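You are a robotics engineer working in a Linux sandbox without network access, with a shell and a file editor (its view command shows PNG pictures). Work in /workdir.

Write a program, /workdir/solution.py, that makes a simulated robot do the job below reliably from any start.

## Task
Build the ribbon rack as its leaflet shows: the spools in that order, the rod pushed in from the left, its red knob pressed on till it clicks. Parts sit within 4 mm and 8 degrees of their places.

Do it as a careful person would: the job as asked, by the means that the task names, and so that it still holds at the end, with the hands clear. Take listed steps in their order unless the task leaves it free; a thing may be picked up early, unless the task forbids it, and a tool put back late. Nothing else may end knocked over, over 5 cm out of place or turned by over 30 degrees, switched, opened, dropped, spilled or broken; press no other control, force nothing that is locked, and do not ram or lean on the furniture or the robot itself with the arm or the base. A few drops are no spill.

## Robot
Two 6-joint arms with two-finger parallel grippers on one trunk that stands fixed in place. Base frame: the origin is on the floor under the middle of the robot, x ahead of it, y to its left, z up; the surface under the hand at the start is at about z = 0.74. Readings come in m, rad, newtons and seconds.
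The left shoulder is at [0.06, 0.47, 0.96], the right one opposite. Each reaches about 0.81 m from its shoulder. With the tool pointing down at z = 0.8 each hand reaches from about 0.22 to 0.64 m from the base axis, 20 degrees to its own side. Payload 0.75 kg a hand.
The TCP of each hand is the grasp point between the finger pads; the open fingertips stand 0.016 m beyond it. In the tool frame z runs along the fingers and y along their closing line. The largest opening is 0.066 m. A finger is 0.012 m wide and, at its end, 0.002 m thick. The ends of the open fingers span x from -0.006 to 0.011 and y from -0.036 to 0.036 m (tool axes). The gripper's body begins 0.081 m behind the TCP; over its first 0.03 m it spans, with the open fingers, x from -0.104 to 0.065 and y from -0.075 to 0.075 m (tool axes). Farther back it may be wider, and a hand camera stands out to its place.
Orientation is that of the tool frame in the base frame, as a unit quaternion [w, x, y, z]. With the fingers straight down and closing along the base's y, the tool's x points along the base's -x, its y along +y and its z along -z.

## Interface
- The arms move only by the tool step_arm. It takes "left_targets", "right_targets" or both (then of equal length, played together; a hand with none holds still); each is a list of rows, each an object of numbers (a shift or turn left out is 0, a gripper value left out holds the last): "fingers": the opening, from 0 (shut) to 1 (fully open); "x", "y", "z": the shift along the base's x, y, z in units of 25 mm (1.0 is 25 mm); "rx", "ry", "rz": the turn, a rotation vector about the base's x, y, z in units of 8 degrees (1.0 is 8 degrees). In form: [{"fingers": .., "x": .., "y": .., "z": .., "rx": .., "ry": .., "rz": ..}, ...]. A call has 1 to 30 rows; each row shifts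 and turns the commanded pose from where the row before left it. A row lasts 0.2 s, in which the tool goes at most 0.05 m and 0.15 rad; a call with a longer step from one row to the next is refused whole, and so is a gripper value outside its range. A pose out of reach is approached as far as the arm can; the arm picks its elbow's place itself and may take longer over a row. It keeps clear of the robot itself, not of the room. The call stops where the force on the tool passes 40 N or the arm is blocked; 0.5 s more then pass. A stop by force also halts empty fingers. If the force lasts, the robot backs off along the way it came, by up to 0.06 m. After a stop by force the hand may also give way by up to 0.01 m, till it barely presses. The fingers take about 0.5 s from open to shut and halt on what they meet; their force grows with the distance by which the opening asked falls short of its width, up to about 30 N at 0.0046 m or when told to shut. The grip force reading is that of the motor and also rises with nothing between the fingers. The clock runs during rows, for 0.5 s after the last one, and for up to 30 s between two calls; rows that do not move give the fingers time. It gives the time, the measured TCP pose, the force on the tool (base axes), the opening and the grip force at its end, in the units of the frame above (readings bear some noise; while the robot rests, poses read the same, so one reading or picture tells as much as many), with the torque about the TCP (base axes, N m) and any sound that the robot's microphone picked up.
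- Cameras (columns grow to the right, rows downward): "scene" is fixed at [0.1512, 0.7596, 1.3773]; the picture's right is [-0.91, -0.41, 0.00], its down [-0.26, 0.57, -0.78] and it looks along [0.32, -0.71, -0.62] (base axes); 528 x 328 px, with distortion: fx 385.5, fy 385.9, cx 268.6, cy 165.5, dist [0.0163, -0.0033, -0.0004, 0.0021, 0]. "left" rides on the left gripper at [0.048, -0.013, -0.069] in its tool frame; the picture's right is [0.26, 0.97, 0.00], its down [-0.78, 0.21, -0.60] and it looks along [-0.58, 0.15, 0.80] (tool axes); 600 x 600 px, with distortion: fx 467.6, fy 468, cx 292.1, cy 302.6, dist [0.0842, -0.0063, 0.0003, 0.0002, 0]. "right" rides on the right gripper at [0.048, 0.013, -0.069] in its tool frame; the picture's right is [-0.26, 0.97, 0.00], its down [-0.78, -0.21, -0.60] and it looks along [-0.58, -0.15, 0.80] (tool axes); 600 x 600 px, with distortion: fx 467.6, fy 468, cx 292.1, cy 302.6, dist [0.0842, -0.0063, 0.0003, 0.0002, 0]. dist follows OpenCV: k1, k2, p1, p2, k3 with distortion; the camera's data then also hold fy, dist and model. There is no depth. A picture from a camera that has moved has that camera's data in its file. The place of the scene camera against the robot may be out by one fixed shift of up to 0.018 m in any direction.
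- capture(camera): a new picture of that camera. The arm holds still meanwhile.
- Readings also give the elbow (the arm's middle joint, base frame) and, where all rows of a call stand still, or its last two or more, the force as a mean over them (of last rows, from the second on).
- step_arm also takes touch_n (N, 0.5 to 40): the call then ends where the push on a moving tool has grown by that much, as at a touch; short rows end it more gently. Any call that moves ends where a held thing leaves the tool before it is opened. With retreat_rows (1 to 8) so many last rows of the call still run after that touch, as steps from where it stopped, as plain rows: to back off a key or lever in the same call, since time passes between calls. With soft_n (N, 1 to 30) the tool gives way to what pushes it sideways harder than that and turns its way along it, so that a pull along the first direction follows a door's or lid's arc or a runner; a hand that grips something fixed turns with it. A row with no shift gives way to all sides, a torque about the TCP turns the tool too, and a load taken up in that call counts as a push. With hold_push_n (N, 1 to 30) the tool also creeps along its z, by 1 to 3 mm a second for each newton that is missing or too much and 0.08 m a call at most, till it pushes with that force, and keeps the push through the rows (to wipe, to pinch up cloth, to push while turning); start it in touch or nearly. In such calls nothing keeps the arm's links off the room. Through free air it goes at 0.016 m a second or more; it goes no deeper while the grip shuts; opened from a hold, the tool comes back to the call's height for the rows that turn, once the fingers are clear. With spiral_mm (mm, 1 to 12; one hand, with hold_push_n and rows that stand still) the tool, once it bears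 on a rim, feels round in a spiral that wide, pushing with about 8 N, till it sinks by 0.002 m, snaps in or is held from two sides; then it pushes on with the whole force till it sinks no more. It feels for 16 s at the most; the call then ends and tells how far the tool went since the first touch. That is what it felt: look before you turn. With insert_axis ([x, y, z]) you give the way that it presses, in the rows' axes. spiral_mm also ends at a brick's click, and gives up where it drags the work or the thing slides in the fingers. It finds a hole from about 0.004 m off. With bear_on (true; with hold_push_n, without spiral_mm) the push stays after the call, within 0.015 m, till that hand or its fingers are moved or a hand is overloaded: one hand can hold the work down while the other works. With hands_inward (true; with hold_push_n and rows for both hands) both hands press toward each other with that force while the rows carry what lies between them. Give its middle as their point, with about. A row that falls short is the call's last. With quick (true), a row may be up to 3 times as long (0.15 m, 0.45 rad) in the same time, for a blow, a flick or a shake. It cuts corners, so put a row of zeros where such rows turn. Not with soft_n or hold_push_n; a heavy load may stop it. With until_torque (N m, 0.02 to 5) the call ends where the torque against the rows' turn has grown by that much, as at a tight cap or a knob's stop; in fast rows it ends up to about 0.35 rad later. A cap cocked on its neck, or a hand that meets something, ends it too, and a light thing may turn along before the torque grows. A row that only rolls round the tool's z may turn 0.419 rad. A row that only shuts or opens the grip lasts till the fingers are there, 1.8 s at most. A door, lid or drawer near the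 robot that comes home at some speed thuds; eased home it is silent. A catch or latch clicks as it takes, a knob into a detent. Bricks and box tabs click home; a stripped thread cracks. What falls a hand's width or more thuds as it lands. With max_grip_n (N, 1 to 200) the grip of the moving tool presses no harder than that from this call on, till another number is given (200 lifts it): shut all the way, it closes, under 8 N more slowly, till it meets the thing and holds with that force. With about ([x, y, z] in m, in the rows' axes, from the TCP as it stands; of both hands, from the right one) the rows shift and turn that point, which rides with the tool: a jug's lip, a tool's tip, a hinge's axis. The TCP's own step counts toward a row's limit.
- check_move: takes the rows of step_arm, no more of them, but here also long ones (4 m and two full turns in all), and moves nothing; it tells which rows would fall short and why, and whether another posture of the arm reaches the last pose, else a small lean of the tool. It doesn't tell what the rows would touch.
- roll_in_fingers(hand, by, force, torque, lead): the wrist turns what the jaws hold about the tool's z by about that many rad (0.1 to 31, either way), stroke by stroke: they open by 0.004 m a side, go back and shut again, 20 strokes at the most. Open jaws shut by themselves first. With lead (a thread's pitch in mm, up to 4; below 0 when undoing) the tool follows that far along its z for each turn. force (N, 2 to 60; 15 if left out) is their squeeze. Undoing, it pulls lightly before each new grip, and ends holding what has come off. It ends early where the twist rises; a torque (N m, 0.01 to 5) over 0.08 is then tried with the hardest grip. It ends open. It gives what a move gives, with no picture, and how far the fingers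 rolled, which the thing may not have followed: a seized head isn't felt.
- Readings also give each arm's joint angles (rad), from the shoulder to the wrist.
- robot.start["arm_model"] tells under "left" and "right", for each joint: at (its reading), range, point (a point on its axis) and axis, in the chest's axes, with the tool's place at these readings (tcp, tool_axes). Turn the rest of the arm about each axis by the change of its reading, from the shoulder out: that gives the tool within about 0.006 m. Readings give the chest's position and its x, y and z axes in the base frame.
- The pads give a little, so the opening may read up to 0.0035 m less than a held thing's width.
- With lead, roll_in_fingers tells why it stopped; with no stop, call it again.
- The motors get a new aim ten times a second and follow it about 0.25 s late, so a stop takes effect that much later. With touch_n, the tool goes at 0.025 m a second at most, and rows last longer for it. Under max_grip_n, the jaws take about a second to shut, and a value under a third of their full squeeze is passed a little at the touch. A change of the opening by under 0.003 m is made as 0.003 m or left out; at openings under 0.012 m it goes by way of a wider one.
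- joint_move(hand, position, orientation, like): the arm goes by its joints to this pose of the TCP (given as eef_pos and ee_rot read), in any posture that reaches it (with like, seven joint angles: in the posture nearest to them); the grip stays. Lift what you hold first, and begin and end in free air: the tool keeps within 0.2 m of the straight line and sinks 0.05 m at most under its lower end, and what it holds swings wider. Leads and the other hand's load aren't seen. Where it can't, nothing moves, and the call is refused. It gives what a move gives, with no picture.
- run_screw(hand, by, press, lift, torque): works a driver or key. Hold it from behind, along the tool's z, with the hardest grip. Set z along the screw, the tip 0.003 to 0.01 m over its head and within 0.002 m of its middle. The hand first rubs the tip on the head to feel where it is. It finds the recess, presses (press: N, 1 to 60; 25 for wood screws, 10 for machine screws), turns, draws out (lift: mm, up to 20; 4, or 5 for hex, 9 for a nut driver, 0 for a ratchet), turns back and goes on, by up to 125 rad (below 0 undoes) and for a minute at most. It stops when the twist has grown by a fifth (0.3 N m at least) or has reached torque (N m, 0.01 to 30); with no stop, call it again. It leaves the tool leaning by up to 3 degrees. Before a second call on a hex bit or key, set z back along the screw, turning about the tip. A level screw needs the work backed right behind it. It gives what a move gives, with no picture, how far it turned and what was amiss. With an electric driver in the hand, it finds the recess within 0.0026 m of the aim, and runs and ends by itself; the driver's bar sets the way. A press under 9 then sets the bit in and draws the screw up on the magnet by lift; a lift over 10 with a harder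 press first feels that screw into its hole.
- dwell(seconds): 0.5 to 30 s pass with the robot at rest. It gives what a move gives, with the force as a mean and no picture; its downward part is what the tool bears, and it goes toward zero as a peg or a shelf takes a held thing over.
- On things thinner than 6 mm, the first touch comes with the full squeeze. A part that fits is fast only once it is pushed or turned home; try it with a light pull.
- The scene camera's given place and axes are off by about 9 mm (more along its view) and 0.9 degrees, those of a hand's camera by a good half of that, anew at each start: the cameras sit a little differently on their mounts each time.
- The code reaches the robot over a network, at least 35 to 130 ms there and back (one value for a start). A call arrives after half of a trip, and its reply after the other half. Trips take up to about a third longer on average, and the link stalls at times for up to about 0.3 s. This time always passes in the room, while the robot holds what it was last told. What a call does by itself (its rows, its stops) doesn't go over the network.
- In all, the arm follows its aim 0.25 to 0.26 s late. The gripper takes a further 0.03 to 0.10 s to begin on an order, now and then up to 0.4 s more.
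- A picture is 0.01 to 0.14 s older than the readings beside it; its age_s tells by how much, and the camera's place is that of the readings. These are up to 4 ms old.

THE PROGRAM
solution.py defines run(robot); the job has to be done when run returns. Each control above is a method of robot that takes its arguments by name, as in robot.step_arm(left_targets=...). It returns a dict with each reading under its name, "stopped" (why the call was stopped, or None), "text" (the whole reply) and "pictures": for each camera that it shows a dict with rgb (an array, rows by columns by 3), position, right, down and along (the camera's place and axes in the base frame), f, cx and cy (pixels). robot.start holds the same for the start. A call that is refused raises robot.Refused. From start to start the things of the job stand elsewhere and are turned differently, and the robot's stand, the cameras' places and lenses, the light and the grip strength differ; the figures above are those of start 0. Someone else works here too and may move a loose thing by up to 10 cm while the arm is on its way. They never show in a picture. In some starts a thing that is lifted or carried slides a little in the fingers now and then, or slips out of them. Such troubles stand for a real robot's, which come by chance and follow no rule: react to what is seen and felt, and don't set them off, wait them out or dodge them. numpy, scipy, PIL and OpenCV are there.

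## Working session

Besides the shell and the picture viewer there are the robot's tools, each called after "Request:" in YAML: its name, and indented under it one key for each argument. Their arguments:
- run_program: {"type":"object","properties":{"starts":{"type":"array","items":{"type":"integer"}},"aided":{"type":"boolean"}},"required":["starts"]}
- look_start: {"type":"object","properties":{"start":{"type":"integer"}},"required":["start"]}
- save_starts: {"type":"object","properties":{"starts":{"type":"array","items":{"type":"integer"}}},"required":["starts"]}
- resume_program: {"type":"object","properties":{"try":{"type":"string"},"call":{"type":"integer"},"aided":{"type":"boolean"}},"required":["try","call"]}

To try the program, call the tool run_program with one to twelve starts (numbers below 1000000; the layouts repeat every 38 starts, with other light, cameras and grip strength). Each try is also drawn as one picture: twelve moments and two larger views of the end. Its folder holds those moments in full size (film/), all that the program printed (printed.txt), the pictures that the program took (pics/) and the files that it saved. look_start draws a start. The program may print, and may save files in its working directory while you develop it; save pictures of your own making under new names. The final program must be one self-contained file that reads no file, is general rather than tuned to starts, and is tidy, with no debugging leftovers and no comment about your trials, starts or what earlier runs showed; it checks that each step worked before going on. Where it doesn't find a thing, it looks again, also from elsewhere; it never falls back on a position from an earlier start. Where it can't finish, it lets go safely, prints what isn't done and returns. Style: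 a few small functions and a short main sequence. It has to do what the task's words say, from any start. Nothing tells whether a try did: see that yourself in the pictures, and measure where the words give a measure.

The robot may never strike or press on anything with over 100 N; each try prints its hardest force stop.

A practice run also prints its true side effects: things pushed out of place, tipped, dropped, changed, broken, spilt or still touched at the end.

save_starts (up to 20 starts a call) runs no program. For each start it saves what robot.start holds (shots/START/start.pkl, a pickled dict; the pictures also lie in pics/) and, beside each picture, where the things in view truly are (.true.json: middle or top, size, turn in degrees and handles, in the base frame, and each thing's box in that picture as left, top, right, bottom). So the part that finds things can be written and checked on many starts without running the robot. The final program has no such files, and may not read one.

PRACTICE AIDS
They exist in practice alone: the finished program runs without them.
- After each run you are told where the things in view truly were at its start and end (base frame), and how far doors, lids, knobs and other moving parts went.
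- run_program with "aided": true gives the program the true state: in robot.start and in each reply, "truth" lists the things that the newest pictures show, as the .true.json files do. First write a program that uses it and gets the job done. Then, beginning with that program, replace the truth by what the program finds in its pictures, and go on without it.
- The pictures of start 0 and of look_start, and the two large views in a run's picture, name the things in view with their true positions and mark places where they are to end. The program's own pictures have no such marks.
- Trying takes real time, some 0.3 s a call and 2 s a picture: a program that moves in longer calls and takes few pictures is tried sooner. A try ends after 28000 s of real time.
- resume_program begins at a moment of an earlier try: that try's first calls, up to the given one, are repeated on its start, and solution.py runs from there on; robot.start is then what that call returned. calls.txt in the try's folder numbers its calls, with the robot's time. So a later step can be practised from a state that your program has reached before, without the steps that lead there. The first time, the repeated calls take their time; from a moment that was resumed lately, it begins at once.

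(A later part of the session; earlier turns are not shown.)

```bash
cd /workdir; wc -l src/*.py; cat src/a_geometry.py src/b_kinds.py src/c_vision.py
```

```text
  201 src/a_geometry.py
   91 src/b_kinds.py
  190 src/c_vision.py
   67 src/d_belief.py
  224 src/e_arm.py
  233 src/f_bench.py
  114 src/g_plan.py
  226 src/h_act.py
   68 src/i_main.py
 1414 total
"""Builds the ribbon rack: end plates, measuring bar, spools, rod and knob.

The hand cameras find each part by its colour and outline. One Kalman filter holds the parts' poses
together with the errors of the arms' joints and camera mounts, so every picture also calibrates the
arm that took it. A part that no single hand can both fetch and fit is set down between the arms and
taken again. Lengths are in metres, but shapes and shifts are written in millimetres.
"""
from contextlib import suppress

import cv2
import numpy as np
from numpy.linalg import inv, norm
from scipy.linalg import block_diag
from scipy.spatial import ConvexHull
from scipy.spatial.transform import Rotation

MM = 0.001
DEG = np.pi / 180
TABLE = 0.74
SIDES = ('left', 'right')


class Trouble(Exception):
    """A step did not work out."""


# ---------------------------------------------------------------- poses

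def pose(position, rotation=np.eye(3)):
    T = np.zeros(np.broadcast_shapes(np.shape(position)[:-1], np.shape(rotation)[:-2]) + (4, 4))
    T[..., :3, :3], T[..., :3, 3], T[..., 3, 3] = rotation, position, 1
    return T


def shift(x=0, y=0, z=0):
    return pose(np.array([x, y, z]) * MM)


def spin(axis, angle):
    i = 'xyz'.index(axis)
    j, k = (i + 1) % 3, (i + 2) % 3
    R = np.zeros(np.shape(angle) + (3, 3))
    R[..., i, i] = 1
    R[..., j, j] = R[..., k, k] = np.cos(angle)
    R[..., k, j], R[..., j, k] = np.sin(angle), -np.sin(angle)
    return R


def turn(axis, degrees):
    return pose(np.zeros(3), spin(axis, np.asarray(degrees) * DEG))


def twist(step):
    return pose(step[..., :3], Rotation.from_rotvec(step[..., 3:]).as_matrix())


def between(A, B):
    """The shift and rotation vector that lead from A to B, in A's axes."""
    T = inv(A) @ B
    return np.r_[T[:3, 3], Rotation.from_matrix(T[:3, :3]).as_rotvec()]


def adjoint(T):
    R = T[:3, :3]
    return np.block([[R, np.cross(T[:3, 3], R.T).T], [np.zeros((3, 3)), R]])


def carry(T, points):
    return points @ np.swapaxes(T[..., :3, :3], -1, -2) + T[..., None, :3, 3]


def unit(v):
    return v / (norm(v, axis=-1, keepdims=True) + 1e-12)


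def dot(a, b):
    return np.sum(a * b, -1)


def doubt(T, frame, mm, degrees):
    """Covariance of pose T, from standard deviations along and about the axes of a frame."""
    A = adjoint(inv(T) @ frame) * np.r_[np.multiply(mm, [MM] * 3), np.multiply(degrees, [DEG] * 3)]
    return A @ A.T


# ---------------------------------------------------------------- shapes

class Shape:
    """Convex solids and printed loops, with sample points along all their edges."""

    def __init__(self, solids, loops=(), gap=2.0):
        self.solids = [np.array(corners, float) * MM for corners in solids]
        self.corners = np.concatenate(self.solids)
        self.planes, edges = [], []
        for corners in self.solids:
            hull = ConvexHull(corners)
            normals = hull.equations[:, :3]
            self.planes.append(np.unique(hull.equations.round(6), axis=0))
            edges += [(*corners[np.delete(hull.simplices[face], k)], normals[face], normals[other])
                      for (face, k), other in np.ndenumerate(hull.neighbors)
                      if other > face and normals[face] @ normals[other] < 0.9999]
        for loop, normal in loops:
            loop = np.array(loop, float) * MM
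            edges += [(a, b, normal, normal) for a, b in zip(loop, np.roll(loop, 1, 0))]
        samples = []
        for a, b, one, two in edges:
            count = max(1, round(norm(b - a) / (gap * MM)))
            samples += [(a + (b - a) * (i + 0.5) / count, unit(b - a), one, two) for i in range(count)]
        points, along, one, two = np.swapaxes(samples, 0, 1)
        bend = dot(one, two)[:, None]
        printed = bend[:, 0] > 0.99999
        seam = (self.holds(points + 2e-4 * (one - unit(two - bend * one)))
                | self.holds(points + 2e-4 * (two - unit(one - bend * two))))
        self.points, self.along, self.one, self.two, self.sharp = (
            x[printed | ~seam] for x in (points, along, one, two, printed | (bend[:, 0] < 0.8)))

    def holds(self, points, grow=0):
        return np.any([(points @ p[:, :3].T + p[:, 3]).max(1) < grow for p in self.planes], 0)

    def hides(self, eye, points, grow=-1e-4):
        hidden = np.zeros(len(points), bool)
        for planes in self.planes:
            a, b = (x @ planes[:, :3].T + planes[:, 3] - grow for x in (eye, points))
            cut = a / np.where(a == b, 1e-12, a - b)
            hidden |= np.where(b < a, cut, 0).max(1, initial=0) < np.where(b >= a, cut, 1).min(1, initial=1)
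        return hidden

    def seen_from(self, eye):
        """Indices of the samples on visible edges, and which of them lie on an outline."""
        ray = unit(eye - self.points)
        a, b = dot(ray, self.one), dot(ray, self.two)
        index = np.flatnonzero((a * b < 0) | (self.sharp & (a > 0.05) & (b > 0.05)))
        index = index[~self.hides(eye, self.points[index])]
        return index, (a * b < 0)[index]


def prism(profile, axis, low, high):
    return [np.insert(np.array(p, float), 'xyz'.index(axis), h) for h in (low, high) for p in profile]


def box(xs, ys, zs):
    return [(x, y, z) for x in xs for y in ys for z in zs]


def arc(centre, radius, first, last, count):
    angles = np.linspace(first, last, count) * DEG
    return list(np.c_[np.cos(angles), np.sin(angles)] * radius + centre)


def lathe(profile, sides, centre=(0, 0)):
    """A solid about the y axis, from (y, radius) pairs; it has a flat at the bottom."""
    half = 180 / sides
    return [(x, y, z) for y, radius in profile
            for x, z in arc(centre, radius / np.cos(half * DEG), half - 90, 270 - half, sides)]


def circle(y, radius):
    return lathe([(y, radius)], 20), (0, np.sign(y), 0)


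def base_shape():
    rim = [p for k, corner in enumerate([(50, 100), (-50, 100), (-50, -100), (50, -100)])
           for p in arc(corner, 8, 90 * k, 90 * k + 90, 5)]
    solids = [prism(rim, 'z', 2, 20)] + [lathe([(-72, 4), (72, 4)], 16, (x, 25)) for x in (-4, 28)]
    for y in range(-72, 73, 36):
        a, b = max(y - 7.4, -77), min(y + 7.4, 77)
        solids.append(box((-11, 35), (a, b), (20, 39)) + box((-9, 33), (a + 3, b - 3), [44]))
    slots = [([(x, side * y, 20) for x, y in [(-10.6, 78.5), (33.4, 78.5), (33.4, 91.2), (-10.6, 91.2)]], (0, 0, 1))
             for side in (-1, 1)]
    return Shape(solids, slots, gap=3)


def plate_shape():
    body = [(28, -31), (-28, -31)] + arc((16.5, 11.4), 11.5, 0, 90, 6) + arc((-16.5, 11.4), 11.5, 90, 180, 6)
    tab = [(-21, -31), (21, -31), (21, -45), (19, -47), (-19, -47), (-21, -45)]
    arm = [box((a, b), (-5, 5), (-31, top)) for a, b, top in [(-46.7, -28, -9.5), (-58.3, -46.7, -19.3),
                                                              (-65, -58.3, -9.5)]]
    return Shape([prism(p, 'y', -5, 5) for p in (body, tab)] + arm, [circle(y, 6.5) for y in (-5, 5)])


def bar_shape():
    feet = [box((-5, 5), ys, (-9, -5)) for ys in [(-100, -91), (-79, 79), (91, 100)]]
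    return Shape([box((-5, 5), (-100, 100), (-5, 9))] + feet)


def spool_shape():
    flanges = [lathe([(s * 10, 26.5), (s * 9, 26.5)], 48) for s in (-1, 1)]
    return Shape(flanges + [lathe([(-9, 25.5), (9, 25.5)], 48)], [circle(y, 13) for y in (-10, 10)], gap=3)


def octagon(half):
    return lathe([(-half, 9.6), (2 - half, 11), (half - 2, 11), (half, 9.6)], 8)


def finger_shape(opening, top=-70):
    """The two tapered fingers in the tool's frame, from their tips back to z = top."""
    k = (16 - top) / 50
    finger = np.array(box((-0.5, 9.8), (0, 1.3), [16])
                      + box((-0.5 - 17 * k, 9.8 + 10 * k), (4.7 * k, 1.3 + 21.9 * k), [top]))
    return Shape([(finger + (0, opening / MM / 2 + 0.1, 0)) * (1, side, 1) for side in (-1, 1)])


# ---------------------------------------------------------------- the kit

PAD = shift(4.6, 0, 12)    # where the fingers bear on a part, in the tool's frame


def grips(closing, width, centre=(0, 0, 0), back=0, angles=range(0, 360, 5), lean=0, sides=(0, 180), final=True):
    """Tool poses in a part's frame that close along one of its axes.

    Angle 0 comes from above. Only a final grip may be used to fit the part into the rack.
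    """
    frame = shift(*centre) @ turn('y', lean) @ {'x': turn('z', -90), 'y': np.eye(4), 'z': turn('x', 90)}[closing]
    return [(frame @ turn('z', side) @ turn('y', 180 - angle) @ shift(z=-back) @ inv(PAD), width * MM, final)
            for side in sides for angle in angles]


def leaning_grips(width, centres):
    """For long parts that lie so near the robot that an upright hand would not fit."""
    return [grip for centre in centres for lean in (-24, -12, 0, 12, 24)
            for grip in grips('x', width, centre, angles=(0, 10), lean=lean, final=False)]


class Kind:
    """What is known of a sort of part. Its axes are those of the rack: x ahead, y left, z up.

    rests: how it can lie on the table, the upright way first
    keeps: for each axis, whether it must point as in the rack (1), may be reversed (2) or is free (0)
    entry: how far it is from its place when it first meets the rack, in mm
    tilt: the tool's best tilt for it, in degrees
    nest: the holder in which it stands at first
    fitters: the hands that may fit it
    """

    def __init__(self, shape, rests, keeps=(1, 1, 1), holds=(), entry=(0, 0, 0), tilt=0, nest=None, fitters=SIDES):
        self.shape, self.rests, self.keeps, self.entry = shape, rests, keeps, np.array(entry)
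        self.tilt, self.nest, self.fitters, self.length = tilt, nest, fitters, np.ptp(shape.corners, axis=0).max()
        if holds:
            self.grips, self.widths, self.final = map(np.array, zip(*holds))
            change = self.grips[None] @ inv(self.grips)[:, None]
            alike = (self.misturn(change) < 0.01) & (norm(change[..., :3, 3], axis=-1) < 1e-4)
            self.unlike = np.where(alike, 0, np.inf)

    def misturn(self, T):
        """How far T turns the part, leaving out what its symmetry allows."""
        cosines = [(1 + 0 * T[..., i, i], T[..., i, i], abs(T[..., i, i]))[keep] for i, keep in enumerate(self.keeps)]
        return np.arccos(np.clip(np.min(cosines, 0), -1, 1))


def lying(height, axis='x', degrees=0):
    return shift(z=TABLE / MM + height) @ turn(axis, degrees)


TILTS = range(-25, 51, 5)
BASE = Kind(base_shape(), [lying(0)])
PLATE = Kind(plate_shape(), [lying(47), lying(5, 'x', 90), lying(5, 'x', -90)],
             holds=grips('y', 10, back=13) + grips('x', 56, (0, 0, 4), back=4, final=False),
             entry=(0, 0, 16), tilt=10, nest=Shape([box((-40, 40), (-23, 23), (-51, -31))]))
BAR = Kind(bar_shape(), [lying(9), lying(5, 'y', 90), lying(5, 'y', -90)], (0, 2, 1),
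           grips('x', 10, (0, 0, 2), angles=TILTS) + leaning_grips(10, [(0, y, 3) for y in (-55, 0, 55)]),
           entry=(0, 0, 14.5), tilt=15)
SPOOL = Kind(spool_shape(), [lying(26.5), lying(10, 'x', 90)], (0, 2, 0),
             grips('y', 20, back=17) + grips('x', 51, final=False),
             entry=(0, 0, 19.5), tilt=10, nest=Shape([box((-25, 25), (-19, 19), (-31, -9))]))
ROD = Kind(Shape([octagon(9), lathe([(-9, 3.6), (-198.5, 3.6), (-201, 1.8)], 12)]), [lying(11, 'x', 2)], (0, 1, 0),
           grips('x', 22, angles=range(15, 46, 5), sides=[0]) + leaning_grips(22, [(0, 0, 2)])
           + leaning_grips(7.2, [(0, y, 1.5) for y in (-60, -110)]),
           entry=(0, 192, 0), tilt=25, fitters=['left'])
KNOB = Kind(Shape([octagon(10)], gap=1), [lying(11), lying(10, 'x', 90), lying(10, 'x', -90)], (0, 1, 0),
            grips('x', 22, angles=range(15, 51, 5), sides=[180]) + leaning_grips(22, [(0, 0, 2)])
            + grips('x', 22, final=False),
            entry=(0, -10, 0), tilt=25, fitters=['right'])

# The leaflet's steps: name, kind, colour and place in the base's frame.
STEPS = [('left end plate', PLATE, 'white', shift(12, 85, 51)),
         ('right end plate', PLATE, 'white', shift(12, -85, 51)),
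         ('measuring bar', BAR, 'brown', shift(-40.5, 0, 36.7)),
         ('pink spool', SPOOL, 'pink', shift(12, 54, 51)),
         ('yellow spool', SPOOL, 'yellow', shift(12, 18, 51)),
         ('teal spool', SPOOL, 'teal', shift(12, -18, 51)),
         ('purple spool', SPOOL, 'purple', shift(12, -54, 51)),
         ('rod', ROD, 'brown', shift(12, 99, 51)),
         ('knob', KNOB, 'red', shift(12, -102, 51))]

# Mean and spread of log(red / green), log(green / blue) and log brightness, relative to the table top.
COLOURS = {'table': (0, 0, -0.1, 0.04, 0.05, 0.35), 'wood': (0.11, 0.11, -0.3, 0.04, 0.07, 0.3),
           'brown': (0.17, 0.02, -0.7, 0.07, 0.1, 0.25), 'white': (-0.09, -0.18, 0, 0.04, 0.06, 0.4),
           'black': (-0.08, -0.2, -1.1, 0.08, 0.08, 0.25), 'blue': (-0.28, -0.3, -0.15, 0.07, 0.07, 0.4),
           'teal': (-0.8, -0.23, -0.5, 0.2, 0.08, 0.4), 'purple': (0.2, -0.72, -0.5, 0.1, 0.16, 0.4),
           'pink': (0.34, -0.36, -0.15, 0.1, 0.09, 0.35), 'yellow': (0.07, 0.75, -0.3, 0.07, 0.25, 0.4),
           'red': (0.78, -0.17, -0.65, 0.18, 0.1, 0.35)}



# ---------------------------------------------------------------- pictures

CELL = 0.0025
GRID = np.dstack(np.meshgrid(np.arange(0.15, 0.72, CELL), np.arange(-0.55, 0.65, CELL), indexing='ij'))


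def sample(image, pixels):
    values = cv2.remap(np.float32(image), np.float32(pixels).reshape(len(pixels), -1, 2), None, cv2.INTER_LINEAR)
    return values.reshape(pixels.shape[:-1] + image.shape[2:])


def classify(rgb, log):
    """The index in COLOURS of each pixel; the table top serves as the reference for light and colour cast."""
    tint = np.dstack([log[..., 0] - log[..., 1], log[..., 1] - log[..., 2], log.mean(2)])
    usual = np.array([0.16, 0.33, 5.0])
    table = (abs(tint - usual) < (0.09, 0.11, 0.6)).all(2) & (rgb[..., 0] < 250)
    tint -= np.median(np.r_[tint[table], [usual] * 1000], 0)
    clipped = (rgb > 250) & (True, True, False)
    costs = []
    for colour in np.float32(list(COLOURS.values())):
        off = (tint - colour[:3]) / colour[3:]
        off[clipped & (off < 0)] = 0
        costs.append(np.einsum('ijk,ijk->ij', off, off) + 2 * np.log(colour[3:].prod()))
    return np.argmin(costs, 0)


class View:
    """A hand camera's picture, undistorted and with its pixels sorted by colour."""

    def __init__(self, picture):
        self.focus = np.array([picture['f'], picture.get('fy', picture['f'])])
        self.centre = np.array([picture['cx'], picture['cy']])
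        lens = np.r_[np.c_[np.diag(self.focus), self.centre], [(0, 0, 1)]], np.array(picture.get('dist', [0.0] * 5))
        self.rgb = cv2.undistort(picture['rgb'], *lens)
        filled = cv2.undistort(np.ones(self.rgb.shape[:2], np.float32), *lens)
        self.valid = cv2.erode(filled, np.ones((7, 7)), borderValue=0) > 0.99
        self.log = np.log(cv2.GaussianBlur(np.float32(self.rgb), (0, 0), 0.8) + 12)
        self.classes = classify(self.rgb, self.log)

    def pixels(self, points):
        return points[..., :2] / np.maximum(points[..., 2:], 1e-3) * self.focus + self.centre

    def rays(self, pixels):
        return np.c_[(pixels - self.centre) / self.focus, np.ones(len(pixels))]

    def shows(self, colour):
        return self.valid & (self.classes == list(COLOURS).index(colour))

    def mask(self, colour):
        """1 where the colour shows, -1 where another does, 0 on fingers, in deep shade, on gloss and outside."""
        unclear = ~self.valid | self.shows('black') | self.shows('white') & (colour == 'brown')
        return np.float32(np.where(self.shows(colour), 1, unclear - 1.0))

    def from_above(self, image, camera, z):
        """An image of this view, laid on the GRID at height z."""
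        return sample(image, self.pixels(carry(inv(camera), np.insert(GRID, 2, z, 2))))


def paint(image, outlines, value=1):
    for points in outlines:
        cv2.fillConvexPoly(image, cv2.convexHull(np.int32(np.clip(points, -9000, 9000) * 16)), value, shift=4)
    return image


class Edges:
    """The visible edge samples of a shape whose pose in the camera's frame is T."""

    def __init__(self, view, shape, T, screens):
        eye = inv(T)[:3, 3]
        index, outline = shape.seen_from(eye)
        points = carry(T, shape.points[index])
        keep = (points[:, 2] > 0.02) & (sample(view.valid, view.pixels(points)) > 0.99)
        for screen, S in screens:
            keep[keep] = ~screen.hides(inv(S)[:3, 3], carry(inv(S), points[keep]), grow=1.2 * MM)
        self.view, self.share, self.count = view, keep.mean(), keep.sum()
        index, points, self.outline = index[keep], points[keep], outline[keep]
        self.pixels = view.pixels(points)
        self.along, outward = (view.pixels(points + 1e-4 * way[index] @ T[:3, :3].T) - self.pixels
                               for way in (shape.along, shape.one + shape.two))
        self.along = unit(self.along)
        self.across = self.along[:, ::-1] * (1, -1)
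        self.across[dot(self.across, outward) < 0] *= -1
        self.rim = self.outline & ~shape.hides(eye, carry(inv(T), view.rays(self.pixels + 3 * self.across)))
        self.zoom = np.maximum(1, 0.14 / points[:, 2])
        scaled = self.across * view.focus / points[:, 2:]
        pull = np.c_[scaled, -dot(scaled, points[:, :2]) / points[:, 2]] @ T[:3, :3]
        self.slopes = np.c_[pull, np.cross(shape.points[index], pull), self.outline]

    def profile(self, image, steps, aside=0):
        return sample(image, (self.pixels + aside * self.along)[:, None] + steps[..., None] * self.across[:, None])

    def by_colour(self, mask, reach):
        """Offsets in pixels to the nearest border of the mask, and their weights."""
        steps = np.linspace(-3, 3, 49)
        width = min(6, max(2, round(40 / reach)))
        sums = np.pad(self.profile(mask, steps * reach), [(0, 0), (width + 1, width)], 'edge').cumsum(1) / width
        inside = sums[:, width:-width - 1] - sums[:, :-2 * width - 1]
        outside = sums[:, 2 * width + 1:] - sums[:, width + 1:-width]
        border = np.minimum(inside, -outside)
        best = ((border + 0.3 * (inside - outside)) * np.exp(-steps ** 2 / 8)).argmax(1)
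        return steps[best] * reach, np.clip(border[np.arange(self.count), best] * 1.5 - 0.2, 0, 1) * self.rim

    def by_contrast(self, reach):
        """Offsets in pixels to the nearest clear step in brightness or hue, and their weights."""
        grid = np.linspace(-3, 3, 25)
        steps = grid * reach * self.zoom[:, None]
        step = sum(side * self.profile(self.view.log, steps + side, aside)
                   for side in (-1, 1) for aside in (-1.5, 0, 1.5)) / 3
        strength = np.sqrt(dot(step, step) + 24 * step.var(-1))
        before, here, after = strength[:, :-2], strength[:, 1:-1], strength[:, 2:]
        peaks = (here > before) & (here >= after)
        best = (peaks * np.minimum(here, 0.6 * here ** 0.5) * np.exp(-grid[1:-1] ** 2 / 4.5)).argmax(1)
        before, here, after, peak, offset = (x[np.arange(self.count), best]
                                             for x in (before, here, after, peaks, steps[:, 1:]))
        offset += np.clip((after - before) / np.maximum(2 * here - before - after, 1e-6), -1, 1) * reach * self.zoom / 8
        return offset, np.clip((here - 0.06) / 0.2, 0, 1) * peak


class Fit:
    """A shape's pose in a view, refined from a guess with a given covariance.

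    outline tells how much of the visible outline the picture bears out in the right colour, detail how much of
    all visible edges, apart how much of the outline stands against another colour, and share how much of the
    shape is in view. match sums it up; gloss at a grazing angle hides the colour, but not the edges.
    """

    def __init__(self, view, shape, colour, guess, spread, screens=()):
        self.pose, self.match, self.outline, self.detail, self.apart, self.share = guess, 0, 0, 0, 0, 0
        mask, prior = view.mask(colour), inv(block_diag(spread, 0.6 ** 2))
        start = None
        for reach in (30, 30, 22, 15, 15, 10, 7, 5, 3, 2, 1.5, 1, 1):
            if start is not None and reach > start:
                continue
            edges = Edges(view, shape, self.pose, screens)
            if edges.rim.sum() < 12:
                return
            if start is None:
                start = max(3, 2 * np.sqrt(dot(edges.slopes[:, :6] @ spread, edges.slopes[:, :6]).mean()))
                if reach > start:
                    continue
            offsets, weights = edges.by_colour(mask, reach) if reach > 3 else edges.by_contrast(reach)
            scale = reach * (1 if reach > 3 else edges.zoom)
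            gone, step = np.r_[between(guess, self.pose), 0], np.zeros(7)
            for slack in (1.5, 0.6, 0.6, 0.6):
                weight = weights / (1 + ((offsets - edges.slopes @ step) / (slack * scale)) ** 2) / (2 * scale) ** 2
                covariance = inv(edges.slopes.T * weight @ edges.slopes + prior)
                step = covariance @ (edges.slopes.T * weight @ offsets - prior @ gone)
            self.pose = self.pose @ twist(step[:6])
        on_edge = (abs(offsets - edges.slopes @ step) < 1.3 * scale) & (weights > 0.1)
        inside = edges.profile(mask, np.array([-4.0, -3.0])).max(1)[edges.rim]
        self.outline = (on_edge[edges.rim] & (inside >= 0)).mean() * min(1, 3 * (inside > 0).mean())
        self.detail, self.share = on_edge.mean(), edges.share
        area = mask[paint(np.zeros_like(mask), [view.pixels(carry(self.pose, solid)) for solid in shape.solids]) > 0]
        self.match = max(self.outline, (self.detail - 0.2) * ((area > 0).sum() > (area < 0).sum() / 3))
        self.apart = (edges.profile(mask, np.array([4.0]))[edges.rim] <= 0).mean()
        self.spread = covariance[:6, :6]


def candidates(view, camera, kind, colour, rest):
    """Poses on the table at which a part's silhouette fills a patch of its colour, the best first."""
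    eye, level = camera[:3, 3], rest[2, 3]
    half, tile = int(1.2 * norm(kind.shape.corners, axis=1).max() / CELL) + 12, 40
    above = view.from_above(view.mask(colour), camera, level)
    on_table = cv2.blur(view.from_above(view.shows('table'), camera, level), (40, 40)) > 0.1
    on_table[GRID[..., 0] > 0.635] = False
    padded, found = np.pad(above, half), []
    for corner in np.mgrid[:above.shape[0]:tile, :above.shape[1]:tile].reshape(2, -1).T:
        cells = np.s_[corner[0]:corner[0] + tile, corner[1]:corner[1] + tile]
        if (on_table[cells] & (above[cells] > 0)).sum() < 12:
            continue
        centre = GRID[0, 0] + (corner + tile / 2) * CELL
        for yaw in range(0, 360, 4 if half > 55 else 15):
            T = pose(np.r_[centre, 0]) @ turn('z', yaw) @ rest
            rays = [carry(T, solid) - eye for solid in kind.shape.solids]
            shadows = [((p * (level - eye[2]) / p[:, 2:] + eye)[:, :2] - centre)[:, ::-1] / CELL + half for p in rays]
            inside = paint(np.zeros((2 * half + 1,) * 2, np.float32), shadows)
            ring = cv2.dilate(inside, np.ones((7, 7))) - inside
            patch = padded[corner[0]:, corner[1]:][:tile + 2 * half, :tile + 2 * half]
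            scores = cv2.matchTemplate(patch, inside / inside.sum() - ring / max(1, ring.sum()), cv2.TM_CCORR)
            scores *= on_table[cells]
            T[:2, 3] = GRID[cells].reshape(-1, 2)[scores.argmax()]
            if scores.max() > 0.8:
                found.append((scores.max(), T))
    distinct = []
    for _, T in sorted(found, key=lambda item: -item[0]):
        if all(norm((T - other)[:3, 3]) > 0.03 or kind.misturn(inv(T) @ other) > 40 * DEG for other in distinct):
            distinct.append(T)
    return distinct[:8]
```

```bash
cd /workdir; cat src/d_belief.py src/e_arm.py
```

```text
# ---------------------------------------------------------------- what is believed

class Belief:
    """An error-state Kalman filter over frames, each with six unknowns."""

    def __init__(self, count):
        self.frames, self.spread = [], np.zeros((6 * count, 6 * count))

    def enrol(self, frame):
        self.frames.append(frame)
        return slice(6 * len(self.frames) - 6, 6 * len(self.frames))

    def update(self, slopes, prior, step, posterior):
        """Takes in that a pose with these slopes and this prior was found a step away."""
        gain = self.spread @ slopes.T @ inv(prior)
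        self.spread -= gain @ (prior - posterior) @ gain.T
        self.spread = (self.spread + self.spread.T) / 2
        for frame in self.frames:
            frame.correct(gain[frame.block] @ step)


class Frame:
    """An uncertain pose that rides on a parent frame, or lies in the room if it has none."""

    def __init__(self, belief, parent=None, local=None):
        self.belief, self.block, self.parent, self.local = belief, belief.enrol(self), parent, local

    def correct(self, step):
        if self.local is not None:
            self.local = self.local @ twist(step)

    @property
    def pose(self):
        return self.parent.pose @ self.local if self.parent else self.local

    def slopes(self):
        """How the pose changes, in its own axes, with the filter's unknowns."""
        own = np.eye(len(self.belief.spread))[self.block]
        return own + adjoint(inv(self.local)) @ self.parent.slopes() if self.parent else own

    def seen_by(self, other):
        if other is None:
            return self.pose, self.slopes()
        T = inv(other.pose) @ self.pose
        return T, self.slopes() - adjoint(inv(T)) @ other.slopes()

    def loosen(self, spread):
        self.belief.spread[self.block, self.block] += spread

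    def reset(self, parent, local, spread):
        self.parent, self.local = parent, local
        self.belief.spread[self.block] = self.belief.spread[:, self.block] = 0
        self.loosen(spread)

    def attach(self, parent):
        change = np.eye(len(self.belief.spread))
        self.local, change[self.block] = self.seen_by(parent)
        self.parent, self.belief.spread = parent, change @ self.belief.spread @ change.T

    def tie(self, other, T, spread):
        """Takes in that this frame lies at T in another one, to within a covariance."""
        now, slopes = self.seen_by(other)
        prior = slopes @ self.belief.spread @ slopes.T + 1e-12 * np.eye(6)
        gain = prior @ inv(prior + spread)
        self.belief.update(slopes, prior, gain @ between(now, T), prior - gain @ prior)


# ---------------------------------------------------------------- arms

UPPER_ARM, FOREARM, HAND, BEND = 0.3059, 0.3, 0.1997, 0.1958
SPAN = 0.595             # the farthest that the wrist is sent from the shoulder
STIFFNESS = np.array([80, 200, 200, 55, 60, 15])    # of the joints, in N m / rad
WIDEST = 0.066
CLEAR = TABLE + 0.105    # all things on the table are lower than this


def upright(x, y, z, yaw=0, tilt=0):
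    """A tool pose with the fingers down; a tilt swings their tips away from the camera."""
    return pose(np.stack(np.broadcast_arrays(x, y, z), -1)) @ turn('z', yaw) @ turn('y', 180 - np.asarray(tilt))


def camera_pose(picture):
    axes = Rotation.from_matrix(np.c_[picture['right'], picture['down'], picture['along']])
    return pose(np.array(picture['position']), axes.as_matrix())


def eased(rows):
    """Shares of the way after each row, starting and ending gently."""
    count = int(np.ceil(rows + min(3, 3 * np.sqrt(rows))))
    middles = np.arange(max(1, count)) + 0.5
    speeds = np.minimum(1, np.minimum(middles, middles[::-1]) / 3)
    return np.cumsum(speeds) / speeds.sum()


class Arm(Frame):
    """The true pose of a hand. Its unknowns are the errors of the joint readings."""

    def __init__(self, robot, belief, side):
        super().__init__(belief)
        self.robot, self.side, self.sign = robot, side, 1 if side == 'left' else -1
        self.shoulder = np.array([0.06, 0.47 * self.sign, 0.96])
        self.errors, self.sense = np.zeros(6), np.zeros(6)
        self.load, self.hold, self.parked, self.heard = None, None, False, ''
        self.angles = self.inverse(self.reading(robot.start))
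        self.aim, self.opening = self.angles + self.lag(self.angles), robot.start[side + '_opening']
        self.mount = inv(self.forward(self.angles)[0]) @ camera_pose(robot.start['pictures'][side])
        self.camera = Frame(belief, self, self.mount)
        self.loosen(np.diag(np.array([1.5, 1.5, 1.5, 3, 2.5, 2]) * DEG) ** 2)
        self.camera.loosen(doubt(self.mount, self.mount, 5, 0.5))

    def forward(self, angles):
        """The tool's pose at these joint angles, and its slopes in the tool's axes."""
        waist = spin('z', angles[0])
        forearm = waist @ spin('y', angles[1] + angles[2])
        rolled = forearm @ spin('z', angles[3])
        tool = rolled @ spin('y', angles[4]) @ spin('z', angles[5])
        elbow = self.shoulder + UPPER_ARM * (waist @ spin('y', angles[1] + BEND))[:, 2]
        wrist = elbow + FOREARM * forearm[:, 2]
        tip = wrist + HAND * tool[:, 2]
        axes = np.array([waist[:, 2], waist[:, 1], waist[:, 1], forearm[:, 2], rolled[:, 1], tool[:, 2]])
        levers = tip - [self.shoulder, self.shoulder, elbow, wrist, wrist, wrist]
        return pose(tip, tool), np.c_[np.cross(axes, levers) @ tool, axes @ tool].T

    def wrist(self, T):
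        return T[..., :3, 3] - HAND * T[..., :3, 2] - self.shoulder

    def inverse(self, T, span=UPPER_ARM + FOREARM):
        x, y, z = np.moveaxis(self.wrist(T), -1, 0)
        square = np.minimum(x * x + y * y + z * z, span ** 2)
        elbow = np.arccos(np.clip((square - UPPER_ARM ** 2 - FOREARM ** 2) / (2 * UPPER_ARM * FOREARM), -1, 1))
        waist = np.arctan2(y, x)
        upper = np.arctan2(np.hypot(x, y), z) - np.arctan2(FOREARM * np.sin(elbow), UPPER_ARM + FOREARM * np.cos(elbow))
        R = spin('y', -upper - elbow) @ spin('z', -waist) @ T[..., :3, :3]
        return np.stack([waist, upper - BEND, elbow + BEND, np.arctan2(R[..., 1, 2], R[..., 0, 2]),
                         np.arccos(np.clip(R[..., 2, 2], -1, 1)), np.arctan2(R[..., 2, 1], -R[..., 2, 0])], -1)

    def joints(self, T):
        """The joints' readings at which the tool truly is at T."""
        return self.inverse(T, SPAN) - self.errors

    def strain(self, T):
        """How awkward tool poses are for this arm; infinite where it cannot take them."""
        angles, span = np.abs(self.inverse(T) - self.errors), norm(self.wrist(T), axis=-1)
        able = ((span < 0.59) & (span > 0.16) & (angles[..., 3] < 2) & (angles[..., 5] < 2.9)
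                & (angles[..., 4] > 0.3) & (angles[..., 4] < 2.1))
        return np.where(able, (np.maximum(0, span - 0.56) / 0.025) ** 2 + (angles[..., 5] / 2.9) ** 6
                        + (np.maximum(0, 0.6 - angles[..., 4]) / 0.25) ** 2, np.inf)

    @property
    def pose(self):
        return self.forward(self.angles + self.errors)[0]

    def slopes(self):
        return self.forward(self.angles + self.errors)[1] @ super().slopes()

    def correct(self, step):
        self.errors += step

    def reading(self, reply):
        rotation = Rotation.from_quat(np.roll(reply[self.side + '_ee_rot'], -1)).as_matrix()
        return pose(np.array(reply[self.side + '_eef_pos']), rotation)

    def note(self, T):
        """Takes in a reading of the tool's pose. The joints' errors drift as the arm moves."""
        angles = self.inverse(T)
        self.loosen(np.eye(6) * 4e-6 * norm(angles - self.angles))
        self.angles = angles

    def look(self):
        picture = self.robot.capture(camera=self.side)['pictures'][self.side]
        self.note(camera_pose(picture) @ inv(self.mount))
        return View(picture)

    def lag(self, angles):
        """How far the joints stay behind their aim, by sag and by friction against their last movement."""
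        lever = norm(self.wrist(self.forward(angles)[0])[:2])
        return (np.array([0, -46 * lever, -7, 0, 0, 0]) + self.sense * (3.6, 22 * lever, 4, 2, 1.5, 4.7)) / 1000

    def rows(self, path):
        """The rows that lead the joints through a list of angles, allowing for their lag."""
        rows, turned = [], self.angles.copy()
        for angles in path:
            moves = abs(angles - turned) > 0.0015
            self.sense[moves], turned[moves] = np.sign(angles - turned)[moves], angles[moves]
            before, self.aim = self.forward(self.aim)[0], angles + self.lag(angles)
            after = self.forward(self.aim)[0]
            rotation = Rotation.from_matrix(after[:3, :3] @ before[:3, :3].T).as_rotvec()
            steps = np.r_[(after - before)[:3, 3] / 0.025, rotation / (8 * DEG)]
            count = int(max(norm(steps[:3]) / 1.9, norm(steps[3:]) / 1.03)) + 1
            rows += [dict(zip(('x', 'y', 'z', 'rx', 'ry', 'rz'), (steps / count).tolist())) for _ in range(count)]
        return rows

    def take_in(self, reply, touching):
        """Notes where a move ended. In touch the joints trail their aim by more than the lag, so the aim is kept."""
        self.note(self.reading(reply))
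        self.opening, self.heard = reply[self.side + '_opening'], self.heard + str(reply.get('heard') or '')
        if reply['stopped'] or not touching:
            self.aim = self.angles + self.lag(self.angles)

    def send(self, rows, touching=False, opening=None):
        if opening is not None:
            rows[0]['fingers'] = min(1.0, float(opening / WIDEST))
        for first in range(0, len(rows), 30):
            reply = self.robot.step_arm(**{self.side + '_targets': rows[first:first + 30]})
            self.take_in(reply, touching or first + 30 < len(rows))
            if reply['stopped']:
                raise Trouble(f'the {self.side} arm stopped: {reply["stopped"]}')

    def line(self, T, speed):
        """Joint angles along a straight way to T, at a speed in mm a row."""
        start, step = self.pose, between(self.pose, T)
        shares = eased(max(norm(step[:3]) / (speed * MM), norm(step[3:]) / 0.08))
        return self.joints(start @ twist(shares[:, None] * step))

    def curve(self, start, T):
        """Joint angles along the joints' direct way from some angles to T."""
        change = self.joints(T) - start
        poses = [self.forward(start + share * change)[0] for share in np.linspace(0, 1, 11)]
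        rows = 10 * max(max(norm(step[:3]) / 0.034, norm(step[3:]) / 0.115) for step in map(between, poses, poses[1:]))
        return start + eased(rows)[:, None] * change

    def glide(self, T, speed=15, touching=False, opening=None):
        self.send(self.rows(self.line(T, speed)), touching, opening)

    def feed(self, T, side, rim=0, tip=np.eye(4)):
        """Brings the tool to T from one side, in short steps that trim out what the joints' friction leaves over.

        A tip that rides on the tool is kept in line till it is past a rim, so many mm short of its goal; from
        there on the hole guides it. Gives the mm that are left where it is held up.
        """
        trim, gaps, wanted = np.zeros(3), [], None
        while len(gaps) < 30:
            miss = ((self.pose - T) @ tip)[:3, 3] / MM
            gaps.append(miss @ side)
            astray, guided = miss - gaps[-1] * side, gaps[-1] < rim - 3
            if gaps[-1] < 1 or len(gaps) > 5 and gaps[-5] - gaps[-1] < 1:
                break
            behind = 0 if wanted is None else gaps[-1] - wanted
            trim = np.clip(trim - 0.6 * (behind * side + astray * (not guided)), -6, 6)
            wanted = max(0, gaps[-1] - (5 if guided else 3 if norm(astray) < 1.2 else 1.5))
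            self.send(self.rows([self.joints(shift(*trim + wanted * side) @ T)]), touching=True)
            print('   feed', (miss @ T[:3, :3] * 0 + miss).round(1))
        return gaps[-1]

    def feel(self, side):
        """Presses the load against a rim and feels round for the hole."""
        reply = self.robot.step_arm(**{self.side + '_targets': [{}, {}]}, hold_push_n=6, spiral_mm=5,
                                    insert_axis=(-side).tolist())
        self.take_in(reply, touching=False)

    def give(self, force):
        """How far the joints' aim must lie beyond them for the tool to press with a force."""
        T, slopes = self.forward(self.angles)
        return force @ T[:3, :3] @ slopes[:3] / STIFFNESS

    def raised(self, T):
        """T, lifted so that the hand and its load clear all things on the table."""
        points = carry(self.load.local, self.load.kind.shape.corners) if self.load else np.zeros((0, 3))
        lowest = carry(T, np.r_[points, [(0, 0, 0.02)]])[:, 2].min()
        return shift(z=max(0, CLEAR - lowest) / MM) @ T

    def travel(self, T):
        """Goes up, across and down to T; empty fingers open on the way."""
        path, above = list(self.line(self.raised(self.pose), 25)), self.raised(T)
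        path += list(self.curve(path[-1], above))
        path += list(self.curve(path[-1], T))
        self.parked = False
        self.send(self.rows(path), opening=None if self.load else WIDEST)

    def vantage(self, point, distance, heading=0, tilt=-15, either_way=False):
        """A pose from which the camera sees a point, as near to a given heading and tilt as the arm allows."""
        yaws, tilts = np.meshgrid(np.arange(-135, 136, 15), np.arange(-20, 31, 5))
        poses = upright(0, 0, 0, yaws, tilts)
        poses[..., :3, 3] = point - carry(poses @ self.camera.local, np.array([(0, -0.08, 1)]) * distance)[..., 0, :]
        poses[..., 2, 3] = np.maximum(poses[..., 2, 3], CLEAR + 0.02)
        astray = (yaws - heading + 90) % 180 - 90 if either_way else yaws - heading
        cost = self.strain(poses) + (astray / 25) ** 2 + ((tilts - tilt) / 20) ** 2
        cost[poses[..., 0, 3] < 0.21] = np.inf
        if cost.min() == np.inf:
            raise Trouble(f'the {self.side} hand cannot look at {point.round(2)}')
        return self.raised(poses.reshape(-1, 4, 4)[cost.argmin()])

    def park(self):
        if not self.parked:
            self.travel(upright(0.31, 0.46 * self.sign, 0.99))
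            self.parked = True

    def grip(self, opening):
        self.send([{}], True, opening)
```

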